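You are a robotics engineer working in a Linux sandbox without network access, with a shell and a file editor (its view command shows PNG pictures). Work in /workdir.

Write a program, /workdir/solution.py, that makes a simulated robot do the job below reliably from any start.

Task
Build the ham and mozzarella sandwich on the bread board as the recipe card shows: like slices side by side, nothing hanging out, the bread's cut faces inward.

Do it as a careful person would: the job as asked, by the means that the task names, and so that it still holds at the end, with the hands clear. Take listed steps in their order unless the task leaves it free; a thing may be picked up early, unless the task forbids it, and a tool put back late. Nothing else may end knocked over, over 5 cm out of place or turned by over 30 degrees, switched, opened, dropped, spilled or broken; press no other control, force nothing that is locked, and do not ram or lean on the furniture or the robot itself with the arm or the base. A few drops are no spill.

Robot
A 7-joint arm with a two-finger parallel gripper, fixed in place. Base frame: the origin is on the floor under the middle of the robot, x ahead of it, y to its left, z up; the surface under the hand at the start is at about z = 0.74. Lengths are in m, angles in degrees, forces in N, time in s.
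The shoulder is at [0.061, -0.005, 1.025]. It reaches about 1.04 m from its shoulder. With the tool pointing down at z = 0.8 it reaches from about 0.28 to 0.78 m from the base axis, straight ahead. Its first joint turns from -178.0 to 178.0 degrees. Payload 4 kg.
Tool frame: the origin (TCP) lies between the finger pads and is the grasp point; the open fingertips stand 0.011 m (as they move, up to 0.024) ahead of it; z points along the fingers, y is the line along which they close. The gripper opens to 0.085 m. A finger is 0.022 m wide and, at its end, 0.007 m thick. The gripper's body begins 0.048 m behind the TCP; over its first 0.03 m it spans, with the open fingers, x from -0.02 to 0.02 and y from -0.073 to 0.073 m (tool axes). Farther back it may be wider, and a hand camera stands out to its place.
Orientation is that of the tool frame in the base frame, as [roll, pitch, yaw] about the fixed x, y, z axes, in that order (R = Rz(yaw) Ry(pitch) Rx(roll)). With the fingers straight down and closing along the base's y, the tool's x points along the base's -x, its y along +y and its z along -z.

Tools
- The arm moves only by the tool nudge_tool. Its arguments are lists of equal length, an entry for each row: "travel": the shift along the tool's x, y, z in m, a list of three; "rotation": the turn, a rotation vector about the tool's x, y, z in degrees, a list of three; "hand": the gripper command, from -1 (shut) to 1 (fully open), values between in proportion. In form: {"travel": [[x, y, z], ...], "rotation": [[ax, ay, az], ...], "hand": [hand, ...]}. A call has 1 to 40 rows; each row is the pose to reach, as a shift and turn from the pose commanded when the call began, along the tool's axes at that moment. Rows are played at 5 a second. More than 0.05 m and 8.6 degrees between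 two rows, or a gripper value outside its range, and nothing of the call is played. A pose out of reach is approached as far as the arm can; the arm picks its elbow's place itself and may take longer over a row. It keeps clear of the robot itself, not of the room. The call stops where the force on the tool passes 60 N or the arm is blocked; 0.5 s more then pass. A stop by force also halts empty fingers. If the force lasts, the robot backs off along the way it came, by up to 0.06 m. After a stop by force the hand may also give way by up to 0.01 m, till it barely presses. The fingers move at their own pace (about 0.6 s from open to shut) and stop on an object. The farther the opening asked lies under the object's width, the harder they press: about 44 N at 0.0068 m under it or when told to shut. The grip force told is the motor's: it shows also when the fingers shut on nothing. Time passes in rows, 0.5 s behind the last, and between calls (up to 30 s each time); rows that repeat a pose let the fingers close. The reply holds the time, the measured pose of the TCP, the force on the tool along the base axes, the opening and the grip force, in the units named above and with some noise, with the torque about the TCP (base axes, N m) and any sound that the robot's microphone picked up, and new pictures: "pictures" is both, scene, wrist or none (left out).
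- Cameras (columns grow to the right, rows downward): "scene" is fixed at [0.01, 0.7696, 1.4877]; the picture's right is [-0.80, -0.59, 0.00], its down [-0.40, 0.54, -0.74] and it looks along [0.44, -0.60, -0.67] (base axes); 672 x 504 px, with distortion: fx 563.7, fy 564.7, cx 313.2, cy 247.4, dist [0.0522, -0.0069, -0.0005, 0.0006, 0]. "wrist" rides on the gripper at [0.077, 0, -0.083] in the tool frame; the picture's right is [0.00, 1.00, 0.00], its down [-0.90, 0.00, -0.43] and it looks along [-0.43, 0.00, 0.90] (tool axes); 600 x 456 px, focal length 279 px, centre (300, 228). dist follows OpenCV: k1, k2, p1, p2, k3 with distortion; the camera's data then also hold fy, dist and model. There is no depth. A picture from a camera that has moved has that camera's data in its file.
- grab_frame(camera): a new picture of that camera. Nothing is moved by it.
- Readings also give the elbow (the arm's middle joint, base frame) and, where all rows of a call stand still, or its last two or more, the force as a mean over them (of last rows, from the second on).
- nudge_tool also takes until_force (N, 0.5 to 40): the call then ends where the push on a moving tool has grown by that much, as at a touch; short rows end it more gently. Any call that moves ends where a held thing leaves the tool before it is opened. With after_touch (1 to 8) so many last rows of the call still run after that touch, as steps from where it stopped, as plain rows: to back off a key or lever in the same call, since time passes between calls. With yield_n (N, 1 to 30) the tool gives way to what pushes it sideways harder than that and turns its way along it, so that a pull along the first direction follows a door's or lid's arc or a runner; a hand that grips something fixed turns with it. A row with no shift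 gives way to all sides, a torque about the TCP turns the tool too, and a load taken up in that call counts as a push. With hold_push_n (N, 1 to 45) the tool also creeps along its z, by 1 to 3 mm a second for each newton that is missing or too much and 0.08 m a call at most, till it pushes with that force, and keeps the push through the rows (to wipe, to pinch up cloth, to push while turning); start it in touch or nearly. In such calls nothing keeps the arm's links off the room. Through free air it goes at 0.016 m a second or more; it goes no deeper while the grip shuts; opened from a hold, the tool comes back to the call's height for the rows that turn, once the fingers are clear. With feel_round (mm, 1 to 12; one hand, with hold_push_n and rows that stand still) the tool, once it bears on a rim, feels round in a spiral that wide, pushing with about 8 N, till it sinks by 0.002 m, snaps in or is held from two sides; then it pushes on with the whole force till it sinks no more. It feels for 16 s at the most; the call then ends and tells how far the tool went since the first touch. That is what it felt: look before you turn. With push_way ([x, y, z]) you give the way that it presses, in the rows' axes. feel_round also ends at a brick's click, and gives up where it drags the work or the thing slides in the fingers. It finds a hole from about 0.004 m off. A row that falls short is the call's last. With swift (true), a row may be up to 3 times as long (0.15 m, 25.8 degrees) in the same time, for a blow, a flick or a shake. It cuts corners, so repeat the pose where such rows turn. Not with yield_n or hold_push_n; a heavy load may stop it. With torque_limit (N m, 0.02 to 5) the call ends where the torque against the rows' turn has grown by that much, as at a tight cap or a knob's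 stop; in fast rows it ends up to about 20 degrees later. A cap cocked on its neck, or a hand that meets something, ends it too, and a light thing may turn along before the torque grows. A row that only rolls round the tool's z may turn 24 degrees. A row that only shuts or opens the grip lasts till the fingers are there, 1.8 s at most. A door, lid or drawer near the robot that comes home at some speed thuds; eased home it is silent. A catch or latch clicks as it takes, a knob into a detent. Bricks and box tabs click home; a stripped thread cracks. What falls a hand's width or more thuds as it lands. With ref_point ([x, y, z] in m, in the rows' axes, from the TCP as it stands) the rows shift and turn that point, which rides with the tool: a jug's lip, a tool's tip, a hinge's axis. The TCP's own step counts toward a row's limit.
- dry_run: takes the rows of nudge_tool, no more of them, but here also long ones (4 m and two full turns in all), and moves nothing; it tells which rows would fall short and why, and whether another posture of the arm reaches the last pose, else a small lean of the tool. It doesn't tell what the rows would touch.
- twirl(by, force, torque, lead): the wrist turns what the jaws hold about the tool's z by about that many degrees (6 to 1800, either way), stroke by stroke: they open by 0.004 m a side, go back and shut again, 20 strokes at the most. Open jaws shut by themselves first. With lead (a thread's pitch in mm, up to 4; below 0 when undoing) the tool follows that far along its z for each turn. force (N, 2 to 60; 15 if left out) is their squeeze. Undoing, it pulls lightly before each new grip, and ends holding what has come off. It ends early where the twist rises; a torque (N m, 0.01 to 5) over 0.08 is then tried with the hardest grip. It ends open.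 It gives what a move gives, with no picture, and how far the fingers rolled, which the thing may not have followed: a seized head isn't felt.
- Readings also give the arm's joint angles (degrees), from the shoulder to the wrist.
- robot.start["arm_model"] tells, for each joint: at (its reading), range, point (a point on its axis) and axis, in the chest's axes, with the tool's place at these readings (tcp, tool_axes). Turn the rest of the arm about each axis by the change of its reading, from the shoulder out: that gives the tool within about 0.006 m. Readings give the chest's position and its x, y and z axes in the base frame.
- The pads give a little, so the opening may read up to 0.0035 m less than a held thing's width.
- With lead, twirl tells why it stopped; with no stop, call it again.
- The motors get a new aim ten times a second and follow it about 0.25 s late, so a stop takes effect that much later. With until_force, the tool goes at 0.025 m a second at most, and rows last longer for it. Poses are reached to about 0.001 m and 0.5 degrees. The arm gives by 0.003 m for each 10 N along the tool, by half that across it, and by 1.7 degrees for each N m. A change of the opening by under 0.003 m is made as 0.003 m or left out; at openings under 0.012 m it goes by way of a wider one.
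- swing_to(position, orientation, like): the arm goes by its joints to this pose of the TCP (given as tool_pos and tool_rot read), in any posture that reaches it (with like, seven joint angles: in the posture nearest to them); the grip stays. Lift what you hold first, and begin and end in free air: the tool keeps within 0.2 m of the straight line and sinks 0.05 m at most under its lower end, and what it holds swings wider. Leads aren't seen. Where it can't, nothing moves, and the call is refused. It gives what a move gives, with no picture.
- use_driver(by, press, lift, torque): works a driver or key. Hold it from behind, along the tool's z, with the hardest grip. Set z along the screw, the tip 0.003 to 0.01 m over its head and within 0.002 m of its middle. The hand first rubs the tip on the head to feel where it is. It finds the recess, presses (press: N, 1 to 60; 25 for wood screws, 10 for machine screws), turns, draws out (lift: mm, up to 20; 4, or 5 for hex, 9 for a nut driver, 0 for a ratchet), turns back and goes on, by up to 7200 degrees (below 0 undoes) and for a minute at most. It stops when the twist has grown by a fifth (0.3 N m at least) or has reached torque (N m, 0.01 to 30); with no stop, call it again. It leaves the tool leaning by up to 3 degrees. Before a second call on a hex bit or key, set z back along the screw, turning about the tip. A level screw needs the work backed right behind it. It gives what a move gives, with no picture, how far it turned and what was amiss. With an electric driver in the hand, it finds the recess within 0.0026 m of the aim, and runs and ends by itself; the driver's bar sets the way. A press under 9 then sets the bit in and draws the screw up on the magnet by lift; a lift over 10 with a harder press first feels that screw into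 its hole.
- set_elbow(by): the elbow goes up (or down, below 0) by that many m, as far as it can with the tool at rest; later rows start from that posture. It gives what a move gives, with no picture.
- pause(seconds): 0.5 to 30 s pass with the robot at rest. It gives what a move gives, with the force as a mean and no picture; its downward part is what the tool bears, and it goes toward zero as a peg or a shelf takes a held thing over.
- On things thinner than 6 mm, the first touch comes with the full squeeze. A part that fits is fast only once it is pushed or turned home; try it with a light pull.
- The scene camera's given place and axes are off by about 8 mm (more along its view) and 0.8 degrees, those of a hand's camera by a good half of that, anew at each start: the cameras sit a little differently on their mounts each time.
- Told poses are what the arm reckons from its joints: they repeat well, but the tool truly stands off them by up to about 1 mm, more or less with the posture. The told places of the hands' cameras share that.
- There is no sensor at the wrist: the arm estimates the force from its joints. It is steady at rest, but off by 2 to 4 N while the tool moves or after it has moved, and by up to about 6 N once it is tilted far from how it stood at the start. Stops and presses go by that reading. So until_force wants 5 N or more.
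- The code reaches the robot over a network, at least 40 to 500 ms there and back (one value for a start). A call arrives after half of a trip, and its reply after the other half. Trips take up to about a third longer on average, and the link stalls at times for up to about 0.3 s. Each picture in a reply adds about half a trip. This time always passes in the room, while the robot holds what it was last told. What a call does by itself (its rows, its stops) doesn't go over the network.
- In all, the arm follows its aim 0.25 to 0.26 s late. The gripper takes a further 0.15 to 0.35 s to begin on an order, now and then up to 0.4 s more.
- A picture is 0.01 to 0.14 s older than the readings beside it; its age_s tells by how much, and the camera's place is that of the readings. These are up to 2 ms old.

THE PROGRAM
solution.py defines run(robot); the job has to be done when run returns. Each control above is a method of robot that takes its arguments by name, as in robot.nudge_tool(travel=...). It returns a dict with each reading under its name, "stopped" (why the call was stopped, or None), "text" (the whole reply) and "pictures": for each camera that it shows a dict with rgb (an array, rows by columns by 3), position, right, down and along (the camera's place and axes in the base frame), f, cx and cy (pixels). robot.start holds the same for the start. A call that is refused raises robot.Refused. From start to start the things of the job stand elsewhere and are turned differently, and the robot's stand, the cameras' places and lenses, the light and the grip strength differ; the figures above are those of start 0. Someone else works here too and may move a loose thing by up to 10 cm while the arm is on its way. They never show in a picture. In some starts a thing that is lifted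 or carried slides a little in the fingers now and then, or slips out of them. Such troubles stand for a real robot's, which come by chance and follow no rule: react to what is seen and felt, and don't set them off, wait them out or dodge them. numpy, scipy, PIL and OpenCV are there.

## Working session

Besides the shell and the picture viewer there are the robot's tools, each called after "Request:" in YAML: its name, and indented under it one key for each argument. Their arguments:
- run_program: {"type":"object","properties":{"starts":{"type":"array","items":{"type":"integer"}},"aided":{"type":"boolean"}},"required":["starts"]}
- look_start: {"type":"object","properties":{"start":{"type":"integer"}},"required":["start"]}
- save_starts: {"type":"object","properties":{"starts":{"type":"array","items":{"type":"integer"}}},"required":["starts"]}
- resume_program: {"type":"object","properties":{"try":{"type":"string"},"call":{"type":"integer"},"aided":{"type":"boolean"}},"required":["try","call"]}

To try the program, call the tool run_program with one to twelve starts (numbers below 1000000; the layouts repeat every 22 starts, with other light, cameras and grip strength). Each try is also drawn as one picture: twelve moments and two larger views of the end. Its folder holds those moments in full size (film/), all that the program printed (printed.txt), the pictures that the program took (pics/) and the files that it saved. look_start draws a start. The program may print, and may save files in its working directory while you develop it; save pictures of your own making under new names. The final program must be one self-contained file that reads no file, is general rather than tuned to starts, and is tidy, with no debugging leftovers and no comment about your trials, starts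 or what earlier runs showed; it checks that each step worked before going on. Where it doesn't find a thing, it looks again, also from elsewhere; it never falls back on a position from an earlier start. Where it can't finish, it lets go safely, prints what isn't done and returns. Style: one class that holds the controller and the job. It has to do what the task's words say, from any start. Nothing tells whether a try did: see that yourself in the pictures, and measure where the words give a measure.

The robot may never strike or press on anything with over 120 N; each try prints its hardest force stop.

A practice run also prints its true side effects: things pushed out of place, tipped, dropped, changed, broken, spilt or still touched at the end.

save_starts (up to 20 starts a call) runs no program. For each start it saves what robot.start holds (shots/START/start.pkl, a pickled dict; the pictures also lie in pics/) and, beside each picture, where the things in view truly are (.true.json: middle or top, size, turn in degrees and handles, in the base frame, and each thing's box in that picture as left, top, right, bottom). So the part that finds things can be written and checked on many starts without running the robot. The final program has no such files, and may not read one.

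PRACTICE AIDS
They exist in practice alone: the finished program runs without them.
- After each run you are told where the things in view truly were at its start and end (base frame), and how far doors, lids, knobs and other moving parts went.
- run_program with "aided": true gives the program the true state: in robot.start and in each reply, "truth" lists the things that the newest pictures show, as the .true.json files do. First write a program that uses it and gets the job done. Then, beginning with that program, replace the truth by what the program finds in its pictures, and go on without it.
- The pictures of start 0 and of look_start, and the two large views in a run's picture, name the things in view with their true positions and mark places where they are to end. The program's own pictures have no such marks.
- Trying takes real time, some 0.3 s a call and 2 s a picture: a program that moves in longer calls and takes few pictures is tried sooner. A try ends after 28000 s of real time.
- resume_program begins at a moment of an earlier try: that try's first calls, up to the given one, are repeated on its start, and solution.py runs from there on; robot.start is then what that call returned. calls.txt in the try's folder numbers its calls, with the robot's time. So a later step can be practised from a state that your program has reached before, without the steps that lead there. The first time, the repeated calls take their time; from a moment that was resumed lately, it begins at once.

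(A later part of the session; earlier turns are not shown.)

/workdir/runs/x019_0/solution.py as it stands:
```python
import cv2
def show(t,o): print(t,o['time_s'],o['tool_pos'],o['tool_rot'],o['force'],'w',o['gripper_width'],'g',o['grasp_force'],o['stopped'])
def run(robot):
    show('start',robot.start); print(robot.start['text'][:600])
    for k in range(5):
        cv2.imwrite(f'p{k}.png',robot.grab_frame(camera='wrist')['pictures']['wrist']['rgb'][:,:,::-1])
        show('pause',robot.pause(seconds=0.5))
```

```bash
cd /workdir && cat src/sol.py
```

```text
"""Builds the ham and mozzarella sandwich of the recipe card on the bread board.

The hand camera finds every piece by its colour and outline. Each piece is gripped lightly, carried low, set on its
seat and then looked at again; what does not lie on its seat is fetched and laid anew. A heading is the direction of
the tool's x over the table, and a tilt leans the fingers that way to reach farther.
"""
import math
from collections import Counter, namedtuple

import cv2
import numpy as np
from scipy.optimize import least_squares
from scipy.spatial.transform import Rotation

BOARD, BOTTOM, COURGETTE, TOMATO = 'bread board', 'roll bottom', 'courgette slice', 'tomato slice'
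MOZZARELLA, HAM, ROCKET, TOP = 'mozzarella slice', 'ham slice', 'rocket leaf', 'roll top'

# The recipe card from the board up: each piece and how far along the roll it lies from the middle.
RECIPE = ((BOTTOM, 0), (COURGETTE, 0), (TOMATO, 0.029), (TOMATO, 0.029), (MOZZARELLA, 0.029), (MOZZARELLA, 0.029),
          (HAM, 0.031), (HAM, 0.031), (ROCKET, 0.032), (ROCKET, 0.032), (TOP, 0))

# An outline is a superellipse, given at some (height, size) slices; the contrast is the colour step across it.
Look = namedtuple('Look', 'length width power slices hue saturation value contrast rough')
LOOKS = {
    BOARD: Look(0.280, 0.180, 24, ((0, 1), (0.016, 1)), (22, 42), (0.25, 0.62), 0.3, (1, 0, -1), 0.003),
    BOTTOM: Look(0.136, 0.0573, 2.7, ((0.018, 1),), (35, 62), (0.09, 0.32), 0.3, (-0.4, 0, 1), 0.0015),
    COURGETTE: Look(0.1222, 0.0463, 2.75, ((0.007, 1),), (45, 68), (0.26, 0.65), 0.25, (0.6, 0.4, 0), 0.0015),
    TOMATO: Look(0.0492, 0.0492, 2, ((0, 1), (0.008, 1)), (-35, 23), (0.15, 1), 0.25, (1, -1, 0), 0.0015),
    MOZZARELLA: Look(0.0515, 0.0515, 2, ((0.001, 1), (0.008, 1)), (-60, 300), (0, 0.14), 0.38, (0.2, 0.2, 0.5), 0.003),
    HAM: Look(0.0725, 0.0623, 6, ((0.0015, 1),), (-25, 14), (0.15, 0.66), 0.3, (0.7, -1.2, 0.5), 0.003),
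    ROCKET: Look(0.0682, 0.0368, 2.1, ((0.0015, 1),), (76, 140), (0.15, 0.95), 0.08, (-0.6, 1.1, -0.5), 0.003),
    TOP: Look(0.145, 0.061, 2.8, ((0.003, 1), (0.011, 0.97), (0.017, 0.86), (0.022, 0.6)), (20, 43), (0.3, 0.85),
              0.2, (0.6, 0, -1.2), 0.002),
}

# The openings around and on a piece, the fingertips' height over its underside, the most tilt it can be carried
# with, and how far off its seat (m, degrees) it may lie.
Handling = namedtuple('Handling', 'height wide narrow tips tilt off askew')
HANDLING = {
    BOTTOM: Handling(0.018, 0.072, 0.052, 0.0075, 20, 0.030, 20),
    COURGETTE: Handling(0.007, 0.062, 0.0465, 0.001, 28, 0.005, 5),
    TOMATO: Handling(0.008, 0.066, 0.045, 0.001, 20, 0.005, 90),
    MOZZARELLA: Handling(0.0085, 0.066, 0.0475, 0.001, 20, 0.005, 90),
    HAM: Handling(0.002, 0.028, 0, 0, 4, 0.010, 18),
    ROCKET: Handling(0.003, 0.046, 0.021, 0, 4, 0.008, 20),
    TOP: Handling(0.025, 0.074, 0.052, 0.0015, 2, 0.005, 5),
}

Picture = namedtuple('Picture', 'rgb hsv edges free position axes focal centre')
Sighting = namedtuple('Sighting', 'name xy yaw base fit')
Grip = namedtuple('Grip', 'xy heading tilt side')

SHOULDER = np.array([0.06, 0, 1.025])
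WRIST, REACH, WRIST_TURN = 0.3095, 0.722, 150
OPEN, FINGER = 0.085, 0.011
TABLE, PLATTER_FLOOR, BOARD_HEIGHT = 0.74, 0.004, 0.016
HAM_PINCH, HAM_FLAP = 0.026, 0.056
TRIES = 9


class SandwichMaker:
    def __init__(self, robot):
        self.robot = robot
        self.reply = robot.start
        self.opening = OPEN
        self.white = None
        self.mount = np.zeros(6)
        self.table = TABLE
        self.board = None
        self.roll = None
        self.spots = {name: [] for name in LOOKS}
        self.laid = []
        self.tries = Counter()
        self.layings = Counter()
        self.failed = []
        self.holding = None
        self.lost_at = None

    # Geometry

    @staticmethod
    def way(angle):
        return np.array([math.cos(math.radians(angle)), math.sin(math.radians(angle))])

    @staticmethod
    def bearing(vector):
        return math.degrees(math.atan2(vector[1], vector[0]))

    @staticmethod
    def nearest(angle, other, period=180):
        """The angle's equivalent that is nearest to the other angle."""
        return other + (angle - other + period / 2) % period - period / 2

    @staticmethod
    def attitude(heading, tilt):
        return Rotation.from_euler('ZXY', [heading, 180, tilt], degrees=True)

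    @staticmethod
    def tip(opening):
        """How far the fingertips stand ahead of the TCP."""
        return math.sqrt(0.0575 ** 2 - (opening / 2 - 0.0057) ** 2) - 0.0335

    @staticmethod
    def outline(look, count=72):
        """Evenly spaced points round a piece, in its own frame, and their outward normals."""
        angle = np.linspace(0, 2 * math.pi, 721)
        rays = np.c_[np.cos(angle), np.sin(angle)]
        half = np.array([look.length, look.width]) / 2
        dense = rays / (np.abs(rays / half) ** look.power).sum(1, keepdims=True) ** (1 / look.power)
        arc = np.r_[0, np.cumsum(np.linalg.norm(np.diff(dense, axis=0), axis=1))]
        points = dense[np.searchsorted(arc, np.linspace(0, arc[-1], count, endpoint=False))]
        normals = np.sign(points) * np.abs(points / half) ** (look.power - 1) / half
        return points, normals / np.linalg.norm(normals, axis=1, keepdims=True)

    def azimuth(self, point):
        return self.bearing(point[:2] - SHOULDER[:2])

    def put(self, points, xy, yaw):
        """Points of a frame at xy, turned by yaw, in the base frame."""
        c, s = self.way(yaw)
        return points @ np.array([[c, s], [-s, c]]) + xy

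    def local(self, points, thing):
        return self.put(points - thing.xy, 0, -thing.yaw)

    def covers(self, thing, points, margin=0.0):
        look = LOOKS[thing.name]
        return (np.abs(self.local(points, thing)) < np.array([look.length, look.width]) / 2 + margin).all()

    def over(self, grip, z, opening):
        """The TCP that has the fingertips over the grip's place, with their lowest corner at z."""
        tips = np.r_[grip.xy, z + FINGER * math.sin(math.radians(grip.tilt))]
        return tips - self.attitude(grip.heading, grip.tilt).apply([0, 0, self.tip(opening)])

    def overreach(self, tcp, rotation):
        """How much too far out from the shoulder a pose lies."""
        wrist = tcp - rotation.apply([0, 0, WRIST]) - SHOULDER
        return np.linalg.norm(wrist[:2]) - math.sqrt(REACH ** 2 - wrist[2] ** 2)

    def stance(self, grip, z, most):
        """The grip with the least tilt, up to the most, that reaches down to z; None if there is none."""
        for tilt in range(0, most + 1, 2):
            grip = grip._replace(tilt=tilt)
            if self.overreach(self.over(grip, z, 0), self.attitude(grip.heading, tilt)) < 0:
                return grip
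        return None

    # Moving

    def pose(self):
        return np.array(self.reply['tool_pos']), Rotation.from_euler('xyz', self.reply['tool_rot'], degrees=True)

    def play(self, rows, **options):
        """Plays rows of (TCP, rotation, opening); tells whether they ran to their end."""
        tcp, rotation = self.pose()
        back = rotation.inv()
        self.reply = self.robot.nudge_tool(
            travel=[back.apply(row[0] - tcp).tolist() for row in rows],
            rotation=[(back * row[1]).as_rotvec(degrees=True).tolist() for row in rows],
            hand=[2 * row[2] / OPEN - 1 for row in rows], **options)
        self.opening = rows[-1][2]
        stopped = self.reply['stopped']
        if stopped and 'left the tool' in stopped:
            self.lost_at = self.pose()[0][:2]
        elif stopped and not options:
            raise RuntimeError(f'the arm was {stopped}')
        return not stopped

    def path(self, goal, heading, tilt, step):
        """Rows from here to a pose that stay within reach and keep the wrist off its end stop."""
        start, rotation = self.pose()
        ahead = rotation.apply([1, 0, 0])
        first = np.r_[start, self.nearest(self.bearing(ahead), self.azimuth(start), 360),
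                      math.degrees(math.asin(ahead[2]))]
        change = np.r_[goal, self.nearest(heading, self.azimuth(goal), 360), tilt] - first
        count = math.ceil(max(np.linalg.norm(change[:3]) / step, np.linalg.norm(change[3:]) / 7.5, 1))
        rows = []
        for pose in first + np.outer(np.arange(1, count + 1) / count, change):
            tcp, rotation = pose[:3], self.attitude(*pose[3:])
            inward = SHOULDER - tcp + rotation.apply([0, 0, WRIST])
            tcp[:2] += self.way(self.bearing(inward)) * max(self.overreach(tcp, rotation) - 0.007, 0)
            rows.append((tcp, rotation, self.opening))
        return rows

    def move(self, grip, z, step=0.035, within=0.004):
        """Brings the fingertips over the grip's place at height z, or as near as the arm reaches."""
        goal = self.over(grip, z, self.opening)
        for _ in range(8):
            rows = self.path(goal, grip.heading, grip.tilt, step)
            whole = self.play((rows + rows[-1:])[:24])
            tcp, rotation = self.pose()
            miss = np.abs(tcp - rows[-1][0]).max()
            if whole and miss < within and (rotation.inv() * rows[-1][1]).magnitude() < 0.02:
                return
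            within += 0.0003
        raise RuntimeError('the arm does not get where it is sent')

    def rise(self, by, step=0.015):
        tcp, rotation = self.pose()
        count = math.ceil(abs(by) / step)
        self.play([(tcp + [0, 0, by * min(row + 1, count) / count], rotation, self.opening)
                   for row in range(count + 1)])

    def hand(self, opening):
        for _ in range(3):
            if self.play([(*self.pose(), opening)] * 4) and abs(self.reply['gripper_width'] - opening) < 0.005:
                return

    def descend(self, grip, z):
        """Lowers the fingertips gently to z; returns how far short of it they met something."""
        goal = self.over(grip, z, self.opening)
        rows = self.path(goal, grip.heading, grip.tilt, 0.005)
        self.play(rows + rows[-1:], until_force=7)
        return self.pose()[0][2] - goal[2]

    def touch(self, grip, z):
        """Rests the fingertips on a surface that is expected at z; returns its height."""
        short = self.descend(grip, z + 0.003)
        if short > 0.002:
            return z + 0.003 + short
        self.move(grip, z + 0.003, within=0.0007)
        for depth in z - np.array([0.002, 0.005, 0.008, 0.011, 0.014]):
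            goal = self.over(grip, depth, self.opening)
            self.play([(goal, self.attitude(grip.heading, grip.tilt), self.opening)] * 2)
            short = self.pose()[0][2] - goal[2]
            if short > 0.0008:
                self.rise(short)
                return depth + short
        raise RuntimeError('the fingers find no surface under them')

    # Seeing

    def snap(self):
        frame = self.robot.grab_frame(camera='wrist')['pictures']['wrist']
        return self.develop(frame, *self.pose(), self.reply['gripper_width'])

    def develop(self, frame, tcp, rotation, opening):
        """Balances a frame's colours on the steel table, marks its edges and masks the gripper."""
        rgb = frame['rgb'].astype(np.float32) / 255
        if self.white is None:
            low, high = rgb.min(2), rgb.max(2)
            steel = rgb[(low > 0.35) & (high < 0.96) & (high < 1.3 * low)]
            self.white = np.median(steel / steel[:, 1:2], 0)
        rgb = rgb / self.white
        soft = cv2.GaussianBlur(rgb, (0, 0), 0.9)
        hsv = cv2.cvtColor(soft, cv2.COLOR_RGB2HSV)
        hsv[..., 0] = (hsv[..., 0] + 60) % 360 - 60
        slope = np.hypot(cv2.Sobel(soft, -1, 1, 0), cv2.Sobel(soft, -1, 0, 1)).max(2) / 8 / (hsv[..., 2] + 0.15)
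        picture = Picture(cv2.GaussianBlur(rgb, (0, 0), 0.6), hsv, np.clip((slope - 0.02) / 0.04, 0, 1),
                          np.ones_like(slope), np.array(frame['position']),
                          np.array([frame['right'], frame['down'], frame['along']]), frame['f'],
                          np.array([frame['cx'], frame['cy']]))
        pad, tip = opening / 2, self.tip(opening)
        finger = [(0.012, pad - 0.0005, tip + 0.001), (0.012, pad + 0.009, tip + 0.001),
                  (0.014, pad + 0.016, tip - 0.012), (0.014, pad - 0.0005, tip - 0.04), (0.016, pad + 0.02, tip - 0.04)]
        knuckle = [(0.02, pad + 0.022, tip - 0.036), (0.02, pad, tip - 0.038), (0.02, 0.075, -0.055),
                   (0.02, 0.005, -0.055)]
        palm = [(0.04, 0.04, -0.06), (0.04, 0, -0.06)]
        for part in map(np.array, (finger, knuckle, palm)):
            for side in (-1, 1):
                corners = np.vstack([part * [1, side, 1], part * [-1, side, 1]])
                pixels = self.project(picture, tcp + rotation.apply(corners))
                cv2.fillConvexPoly(picture.free, cv2.convexHull(np.int32(pixels)), 0)
        return picture

    def camera(self, picture, mount=None):
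        """The camera's place and axes, corrected for how it sits on its mount."""
        mount = self.mount if mount is None else mount
        return picture.position + mount[:3] @ picture.axes, Rotation.from_rotvec(mount[3:]).as_matrix() @ picture.axes

    def project(self, picture, points, mount=None):
        position, axes = self.camera(picture, mount)
        local = (points - position) @ axes.T
        return local[..., :2] / np.maximum(local[..., 2:], 1e-3) * picture.focal + picture.centre

    def sample(self, picture, layer, xy, z):
        """A layer of the picture where it shows these points; zero outside of the picture."""
        points = np.dstack([xy.reshape(len(xy), -1, 2), np.broadcast_to(z, xy.shape[:-1]).reshape(len(xy), -1)])
        pixels = np.float32(np.clip(self.project(picture, points), -9, 9999))
        return cv2.remap(layer, pixels, None, cv2.INTER_LINEAR).reshape(xy.shape[:-1] + layer.shape[2:])

    @staticmethod
    def coloured(picture, look):
        low, high = (look.hue[0], look.saturation[0], look.value), (look.hue[1], look.saturation[1], 9)
        return np.float32(cv2.inRange(picture.hsv, low, high) > 0) * picture.free

    def share(self, picture, name, xy, z):
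        """The part of these points, as far as they are in view, that has the colour of the named thing."""
        colour = self.sample(picture, self.coloured(picture, LOOKS[name]), xy, z)
        return colour.sum() / max(self.sample(picture, picture.free, xy, z).sum(), 1)

    def trace(self, picture, guess, span=0.006, squeeze=1.0):
        """Fits a thing's outline to the picture's edges near a guess; None where the thing is not there."""
        look, xy, yaw, scale = LOOKS[guess.name], guess.xy, guess.yaw, 1.0
        eye = self.camera(picture)[0]
        shape, outward = self.outline(look._replace(width=look.width * squeeze))
        heights, sizes = np.array(look.slices).T + [[guess.base], [0]]
        each = np.arange(len(shape))
        stiffness = np.diag([1e-3, 1e-3, 1e-4 if look.length > look.width else 1, 1e-4])
< truncated lines 301-567 >
...   handling = HANDLING[piece.name]
        hover = max(self.headroom(grip.xy), piece.base + handling.height + 0.008)
        self.opening = handling.wide
        self.move(grip, hover, within=0.001)
        again = self.trace(self.snap(), piece)
        if not again or np.linalg.norm(again.xy - piece.xy) > 0.004:
            return None
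        grip = grip._replace(xy=grip.xy + again.xy - piece.xy)
        if piece.name == BOTTOM or self.on_stack(piece.xy):
            floor = piece.base + max(self.descend(grip, piece.base + handling.tips + 0.002) - 0.001, 0)
        else:
            floor = self.touch(grip, piece.base)
        if floor > piece.base + 0.002 + handling.height / 3:
            self.failed.append(grip)
            self.move(grip, hover, step=0.015)
            return None
        return grip, floor

    def close_on(self, piece, grip, floor):
        """Takes hold of the piece between the fingers; tells whether they feel it."""
        handling = HANDLING[piece.name]
        if piece.name == HAM:
            self.rise(-0.0025)
            self.hand(0)
        elif piece.name == ROCKET:
            rotation = self.attitude(grip.heading, grip.tilt)
            self.play([(self.over(grip, floor - 0.0003, opening), rotation, opening)
                       for opening in np.repeat([handling.wide, 0.036, 0.029, handling.narrow], [1, 2, 2, 3])])
        else:
            look = LOOKS[piece.name]
            along = np.linalg.norm(grip.xy - piece.xy) / (look.length / 2)
            narrow = handling.narrow * (1 - along ** look.power) ** (1 / look.power)
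            growth = (self.tip(narrow) - self.tip(handling.wide)) * math.cos(math.radians(grip.tilt))
            self.move(grip, floor + handling.tips + growth, within=0.0007)
            squeeze = min(1.5 + 0.6 * sum(np.linalg.norm(grip.xy - other.xy) < 0.015 for other in self.failed), 3)
            self.hand(narrow)
            # The jaws make no small steps, so each tighter grip starts from a wider opening.
            for opening in narrow - 0.001 * np.arange(1, 6):
                if self.reply['grasp_force'] > squeeze:
                    break
                self.hand(opening + 0.009)
                self.hand(opening)
        return self.feels(piece.name)

    def feels(self, name):
        if name == HAM:
            return self.reply['gripper_width'] > 0.002
        return name == ROCKET or self.reply['grasp_force'] > 0.5

    def in_hand(self, picture, name, grip, z):
        """How far ahead of the fingertips, which are at height z, the held piece's middle is; None if it is not
        held as it should be."""
        handling = HANDLING[name]
        tcp, rotation = self.pose()
        tips = (tcp + rotation.apply([0, 0, self.tip(self.opening)]))[:2]
        if name in (HAM, MOZZARELLA):
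            return 0 if self.feels(name) else None
        if name == ROCKET:
            strip = np.dstack(np.meshgrid(np.linspace(-0.015, 0.015, 15), np.linspace(-0.006, 0.006, 7)))
            return 0 if self.share(picture, name, self.put(strip, tips, grip.heading), z + 0.008) > 0.5 else None
        guess = Sighting(name, tips, grip.heading, z - handling.tips, 0)
        for ahead in (0, 0.008, -0.008, 0.016, -0.016):
            piece = self.trace(picture, guess._replace(xy=tips + ahead * self.way(grip.heading)), squeeze=0.92)
            if piece:
                slid = self.local(piece.xy, guess)[0]
                return slid if abs(slid) > 0.0035 else 0
        return None

    def set_down(self, name, grip, floor):
        """Lays the held piece on a surface so that the grip is at its place, lets go and lifts the hand."""
        handling = HANDLING[name]
        if name == HAM:
            self.drape(grip, floor)
        else:
            self.move(grip, max(self.headroom(grip.xy), floor + 0.018) + handling.tips, step=0.03, within=0.0007)
            self.move(grip, floor + handling.tips + (0.002 if name == ROCKET else 0.0008), step=0.005, within=0.002)
            self.hand(handling.wide)
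        self.holding = None
        self.rise(0.04)

    def drape(self, grip, floor):
        """Lowers the hanging ham while moving toward its pinched edge, so that it unrolls flat."""
        way, rotation = grip.side * self.way(grip.heading - 90), self.attitude(grip.heading, grip.tilt)
        end = grip.xy - 0.0075 * way

        def row(along, height, opening=0.0):
            return self.over(grip._replace(xy=end + along * way), floor + height, opening), rotation, opening

        self.move(grip._replace(xy=end - 0.042 * way), floor + HAM_FLAP + 0.005, step=0.03, within=0.0007)
        self.play([row(-0.042 * left, 0.008 + 0.046 * left) for left in np.linspace(1, 0, 11)])
        self.play([row(0, 0.0045)])
        self.play([row(opening / 3, 0.0045, opening) for opening in np.repeat([0.014, 0.028], 3)])
        self.hand(0.028)

    def stack_stands(self, picture):
        """Whether the last piece laid, or else the board, is still where it was."""
        if not self.laid:
            shape, outward = self.outline(LOOKS[BOTTOM])
            around = self.put(np.vstack([shape * 0.5, shape + outward * 0.015]), self.roll.xy, self.roll.yaw)
            return self.share(picture, BOARD, around, self.level()) > 0.7
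        last = self.laid[-1]
        piece = self.trace(picture, last)
        if piece and last.name not in (HAM, ROCKET):
            return np.linalg.norm(piece.xy - last.xy) < 0.005
        inside = self.put(self.outline(LOOKS[last.name])[0] * 0.5, last.xy, last.yaw)
        return self.share(picture, last.name, inside, last.base + HANDLING[last.name].height) > 0.7

    def carry(self, piece, grip, floor):
        """Carries the held piece to beside its seat, checks hand and stack from there, and lays it."""
        name, seat = piece.name, self.seat()
        goal = self.laying_grip(grip, seat)
        lift = HAM_FLAP if name == HAM else HANDLING[name].tips
        self.holding, self.lost_at = (name, grip, floor), None
        watched = self.laid[-1].xy if name == HAM else self.roll.xy
        beside = min((goal._replace(xy=self.put(np.array([-0.03, side]), watched, goal.heading)) for side in (0.08, -0.08)),
                     key=lambda stop: np.linalg.norm(stop.xy - SHOULDER[:2]) + 0.2 * np.linalg.norm(stop.xy - grip.xy))
        low, high = self.headroom(grip.xy) + lift, self.headroom(seat.xy) + lift
        self.move(grip, low, step=0.015)
        if self.in_hand(self.snap(), name, grip, low) is None:
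            self.failed.append(grip)
            self.give_back()
            return
        if not self.near_stack(grip.xy):
            gate = goal._replace(xy=self.roll.xy + 0.17 * self.way(self.bearing(grip.xy - self.roll.xy)))
            self.move(gate, low, step=0.03)
            self.move(gate, high, step=0.015)
        self.move(beside, high, step=0.03, within=0.001)
        picture = self.snap()
        ahead = self.in_hand(picture, name, beside, high)
        if ahead is None:
            if self.lost_at is not None:
                self.spots[name].insert(0, self.lost_at)
            self.give_back()
        elif not self.stack_stands(picture):
            self.give_back()
            self.review()
        else:
            self.set_down(name, goal._replace(xy=goal.xy - ahead * self.way(goal.heading)), seat.base)
            self.spots[name][0] = seat.xy
            self.layings[len(self.laid)] += 1

    def give_back(self):
        """Sets what is still held down where it was taken from; opens the hand if it is empty."""
        name, grip, floor = self.holding
        lift = HAM_FLAP if name == HAM else HANDLING[name].tips
        if self.feels(name):
            self.move(grip, max(self.headroom(self.pose()[0][:2]), self.headroom(grip.xy)) + lift, step=0.03)
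            self.set_down(name, grip, floor)
        self.holding = None
        self.hand(OPEN)

    def slide_nearer(self, piece, picture):
        """Grips a firm piece that lies too far out with tilted fingers and slides it to free room nearer by."""
        look, handling, azimuth = LOOKS[piece.name], HANDLING[piece.name], self.azimuth(piece.xy)
        heading = self.nearest(piece.yaw, azimuth) if look.length > look.width else azimuth
        stances = (self.stance(Grip(piece.xy - shift * self.way(heading), heading, 0, 0), piece.base, int(30 + 600 * shift))
                   for shift in np.arange(0, look.length / 3, 0.01))
        grip = next(filter(None, stances), None)
        if not grip:
            raise RuntimeError(f'the {piece.name} lies out of reach')
        clutter, (shape, outward) = self.clutter(picture, piece), self.outline(look)
        middle = self.local(piece.xy, piece._replace(xy=grip.xy, yaw=heading))

        def cost(goal):
            xy = self.put(middle, goal.xy, goal.heading)
            border = self.put(shape + outward * 0.007, xy, goal.heading)
            blocked = sum(self.sample(picture, clutter, points, piece.base).sum() * weight
                          for points, weight in ((border, 0.02), (self.footprints(goal, handling), 0.002)))
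            later = Grip(xy, goal.heading, handling.tilt * 0.75, 0)
            excess = self.overreach(self.over(later, piece.base, 0), self.attitude(later.heading, later.tilt))
            return (blocked + 10 * max(excess + 0.006, 0) + np.linalg.norm(goal.xy - grip.xy)
                    + abs(goal.heading - heading) / 1000)

        goal = min((grip._replace(xy=grip.xy - distance * self.way(azimuth + veer),
                                  heading=heading + np.clip(azimuth - heading, -turn, turn))
                    for distance in np.arange(0.015, 0.1, 0.01) for veer in range(-60, 61, 15) for turn in (0, 10, 20)),
                   key=cost)
        lowered = self.lower_around(piece, grip)
        if lowered:
            if self.close_on(piece, *lowered):
                self.move(goal, lowered[1] + handling.tips + 0.001, step=0.008)
                self.spots[piece.name][0] = self.put(middle, goal.xy, goal.heading)
            self.hand(handling.wide)
            self.rise(0.04)

    def push_nearer(self, piece):
        """Pushes a thin slice that lies too far out toward the robot, with tilted fingers behind its far edge."""
        look, azimuth = LOOKS[piece.name], self.azimuth(piece.xy)
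        heading = self.nearest(piece.yaw, azimuth, 90)
        half = (look.length if abs(self.nearest(heading - piece.yaw, 0)) < 45 else look.width) / 2
        grip = Grip(piece.xy + (half + 0.005 + FINGER) * self.way(heading), heading, 0, 0)
        grip = self.stance(grip, piece.base + 0.035, 50)
        if not grip:
            raise RuntimeError(f'the {piece.name} lies out of reach')
        grip = grip._replace(tilt=max(grip.tilt, 16))
        distance = np.clip(np.linalg.norm(piece.xy - SHOULDER[:2]) - 0.69, 0.02, 0.09)
        self.opening = 0.024
        self.move(grip, self.headroom(grip.xy))
        floor = self.touch(grip, piece.base)
        self.move(grip._replace(xy=grip.xy - (distance + 0.006) * self.way(heading)), floor - 0.0002, step=0.008)
        self.move(grip._replace(xy=grip.xy - distance * self.way(heading)), self.headroom(grip.xy), step=0.015)
        self.spots[piece.name][0] = piece.xy - distance * self.way(heading)

    # The job

    def seated(self, piece):
        """Whether a piece lies on its seat; a little more is allowed each time it has been laid anew."""
        handling, seat = HANDLING[piece.name], self.seat()
        slack = 1 + 0.4 * max(self.layings[len(self.laid)] - 1, 0)
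        return (np.linalg.norm(piece.xy - seat.xy) < handling.off * slack
                and abs(self.nearest(piece.yaw - seat.yaw, 0)) <= handling.askew * slack)

    def accept(self, piece, picture):
        """Counts a piece as laid; its like, if it has been pushed off its own seat, is to be laid again."""
        self.spots[piece.name].pop(0)
        if self.laid and self.laid[-1].name == piece.name and piece.name != HAM and not self.stack_stands(picture):
            self.spots[piece.name].insert(0, self.laid.pop().xy)
        self.laid.append(piece)
        if piece.name == BOTTOM:
            self.roll = piece._replace(yaw=self.nearest(piece.yaw, self.roll.yaw))

    def review(self):
        """Finds board and stack again after they have been moved, and takes off the list what is no longer laid."""
        before = self.board
        self.find_board()
        turn = self.nearest(self.board.yaw - before.yaw, 0)
        while self.laid and not self.stack_stands(self.view(self.laid[-1].xy, 0.09)):
            if before and np.linalg.norm(self.board.xy - before.xy) > 0.005:
                self.roll, *self.laid = (
                    piece._replace(xy=self.put(piece.xy - before.xy, self.board.xy, turn), yaw=piece.yaw + turn)
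                    for piece in [self.roll] + self.laid)
                before = None
            else:
                piece = self.laid.pop()
                self.spots[piece.name].insert(0, piece.xy)

    def advance(self):
        """Looks for the recipe's next piece and brings it one step nearer to lying on its seat."""
        name = RECIPE[len(self.laid)][0]
        piece, picture = self.locate(name)
        if self.seated(piece):
            self.accept(piece, picture)
            return
        self.tries[len(self.laid)] += 1
        if self.tries[len(self.laid)] > TRIES:
            raise RuntimeError(f'the {name} will not come to lie on its seat')
        grip = self.choose_grip(piece, picture)
        if grip:
            lowered = self.lower_around(piece, grip)
            if lowered and self.close_on(piece, *lowered):
                self.carry(piece, *lowered)
            elif lowered:
                self.failed.append(grip)
                self.hand(HANDLING[name].wide)
                self.rise(0.04)
        elif name in (HAM, ROCKET):
            self.push_nearer(piece)
        else:
            self.slide_nearer(piece, picture)

    def withdraw(self):
        """Lets go of what is held and lifts the hand clear."""
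        try:
            if self.holding:
                self.give_back()
            self.hand(min(self.opening + 0.02, OPEN))
            self.rise(0.06)
            spot = SHOULDER[:2] + 0.45 * self.way(self.azimuth(self.pose()[0]))
            self.move(Grip(spot, self.azimuth(spot), 0, 0), self.table + 0.26)
        except (RuntimeError, self.robot.Refused) as trouble:
            print(f'The hand could not be withdrawn: {trouble}.')

    def run(self):
        try:
            self.prepare()
            while len(self.laid) < len(RECIPE):
                self.advance()
            print('The sandwich is built.')
        except (RuntimeError, self.robot.Refused) as trouble:
            print(f'Stopped: {trouble}. Not laid: {", ".join(name for name, _ in RECIPE[len(self.laid):])}.')
        self.withdraw()


def run(robot):
    SandwichMaker(robot).run()
```

```bash
cd /workdir && cat src/dev.py && cat lg.sh mk.sh && ls runs | tail -20
```

```text
import json, sys, time
class Dev(SandwichMaker):
    def __init__(s, robot):
        super().__init__(robot); s.k=0; s.f=open('log.jsonl','w'); s.g=open('dev.txt','w'); s.truth=[]
    def log(s,*a):
        print('%6.1f'%s.reply['time_s'],*a,file=s.g); s.g.flush()
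    def stack(s):
        f=sys._getframe(2); o=[]
        while f and len(o)<3:
            if f.f_code.co_name not in o+['<genexpr>','wrap']: o.append(f.f_code.co_name)
            f=f.f_back
        return '<'.join(o)
    def snap(s):
        o=s.robot.grab_frame(camera='wrist'); c=o['pictures']['wrist']; s.truth=o.get('truth') or []
        cv2.imwrite(f'w{s.k:03d}.png',c['rgb'][:,:,::-1]); r=s.reply
        tag=s.stack()+' '+(RECIPE[len(s.laid)][0] if len(s.laid)<11 else 'end')
        s.f.write(json.dumps(dict(k=s.k,tag=tag,truth=s.truth,mount=s.mount.tolist(),cam={a:(b.tolist() if hasattr(b,'tolist') else b) for a,b in c.items() if a!='rgb'},tool=[r['tool_pos'],r['tool_rot'],r['gripper_width'],r['grasp_force']],t=r['time_s']))+'\n'); s.f.flush()
        s.log('  pic',s.k,tag); s.k+=1
        return s.develop(c,*s.pose(),r['gripper_width'])
    def tru(s,p):
        T=[t for t in s.truth if t['name']==p.name]
        if not T: return 'no truth'
        t=min(T,key=lambda t:np.linalg.norm(t['centre'][:2]-p.xy)); y=t.get('yaw',0)
        if 'own_corners' in t:
            q=np.array(t['own_corners']); e=max([q[1]-q[0],q[2]-q[1]],key=np.linalg.norm); y=s.bearing(e)
        return 'true-%s yaw %.0f z %.3f %s'%(np.round(s.local(np.array(t['centre'][:2]),p)*1000,1),s.nearest(y-p.yaw,0) if p.name[0] not in 'tm' else 0,t['centre'][2],' '.join('%s %s'%(k,t[k]) for k in('tilt','lies_open') if k in t))
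    def fmt(s,v):
        if isinstance(v,Picture): return 'pic'
        if isinstance(v,Sighting): return '<%s %s yaw %.0f base %.4f fit %.2f | %s>'%(v.name,np.round(v.xy,4),v.yaw,v.base,v.fit,s.tru(v))
        if isinstance(v,Grip): return '<G %s h %.0f t %.0f s %d>'%(np.round(v.xy,4),v.heading,v.tilt,v.side)
        if isinstance(v,(tuple,list)): return '('+', '.join(map(s.fmt,v))+')'
        if isinstance(v,float): return '%.4f'%v
        if isinstance(v,np.ndarray): return str(np.round(v,4))
        return str(v)
    def play(s,rows,**o):
        try: return super().play(rows,**o)
        finally:
            r=s.reply
            s.log('   >',s.stack(),len(rows),'miss',np.round((np.array(r['tool_pos'])-rows[-1][0])*1000,1),'F',r['force'][2],'cmd %.1f w %.1f g'%(rows[-1][2]*1000,r['gripper_width']*1000),r['grasp_force'])
            if r['stopped']: s.log('  STOP',s.stack(),r['stopped'][:70],r['tool_pos'],r['force'],r['gripper_width'],r['grasp_force'])
            for l in r['text'].split('\n'):
                if 'reach' in l or 'sound' in l or 'heard' in l or 'short' in l: s.log('  TEXT',s.stack(),l[:200])
    def accept(s,p,pic):
        s.log('ACCEPT',s.fmt(p),'SEAT',s.tru(s.seat())); super().accept(p,pic)
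    def calibrate(s):
        r=super().calibrate(); s.log('calibrate',r,np.round(s.mount[:3]*1000,1),np.round(np.degrees(s.mount[3:]),2),'table',s.table); return r
    def survey(s,w,turn=90):
        super().survey(w,turn); s.log('survey',turn,{n:s.fmt(s.spots[n]) for n in w})
    def in_hand(s,pic,name,grip,z):
        r=super().in_hand(pic,name,grip,z); tcp,R=s.pose()
        s.log('in_hand',s.fmt(r),'w',s.reply['gripper_width'],'g',s.reply['grasp_force'],'z %.4f'%z,s.tru(Sighting(name,(tcp+R.apply([0,0,s.tip(s.opening)]))[:2],grip.heading,z,0))); return r
def _wrap(n,args):
    def wrap(s,*a,**k):
        if args: s.log(n,'>',s.fmt(a))
        r=getattr(SandwichMaker,n)(s,*a,**k)
        if not args: s.log(n,s.fmt(r),'w',s.reply['gripper_width'],'g',s.reply['grasp_force'],'F',s.reply['force'][2])
        return r
    setattr(Dev,n,wrap)
for n in 'locate choose_grip lower_around close_on stack_stands touch'.split(): _wrap(n,0)
for n in 'give_back review slide_nearer push_nearer set_down'.split(): _wrap(n,1)
def run(robot):
    Dev(robot).run()
#!/bin/sh
# lg.sh START [from_t] [to_t] [pattern to drop]
d=$(ls -d /workdir/runs/*_start$1 | tail -1)
awk -v a=${2:-0} -v b=${3:-99999} '$1>=a && $1<=b' $d/dev.txt | grep -v "${V:-    > }" | grep -v "${4:-  pic\|touch\|stack_stands True\|choose_grip <\|set_down}" | sed 's/, pic)//; s/ slice//g; s/stopped in row//; s/; the commanded pose is//; s/lies_open/op/g; s/the held thing //; s/\([^0-9]\)0\.\([0-9]\)/\1.\2/g; s/  */ /g' | cut -c1-${W:-170}
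#!/bin/sh
cd /workdir; if [ "$1" = final ]; then cp src/sol.py solution.py; else cat src/sol.py src/dev.py > solution.py; fi; python3 -c "import solution"
013_start16
014_start0
014_start16
015_start16
016_start0
016_start11
016_start16
017_start16
017_start2
018_start0
018_start11
018_start16
018_start4
020_start0
020_start11
020_start16
020_start2
020_start4
020_start7
x019_0
```

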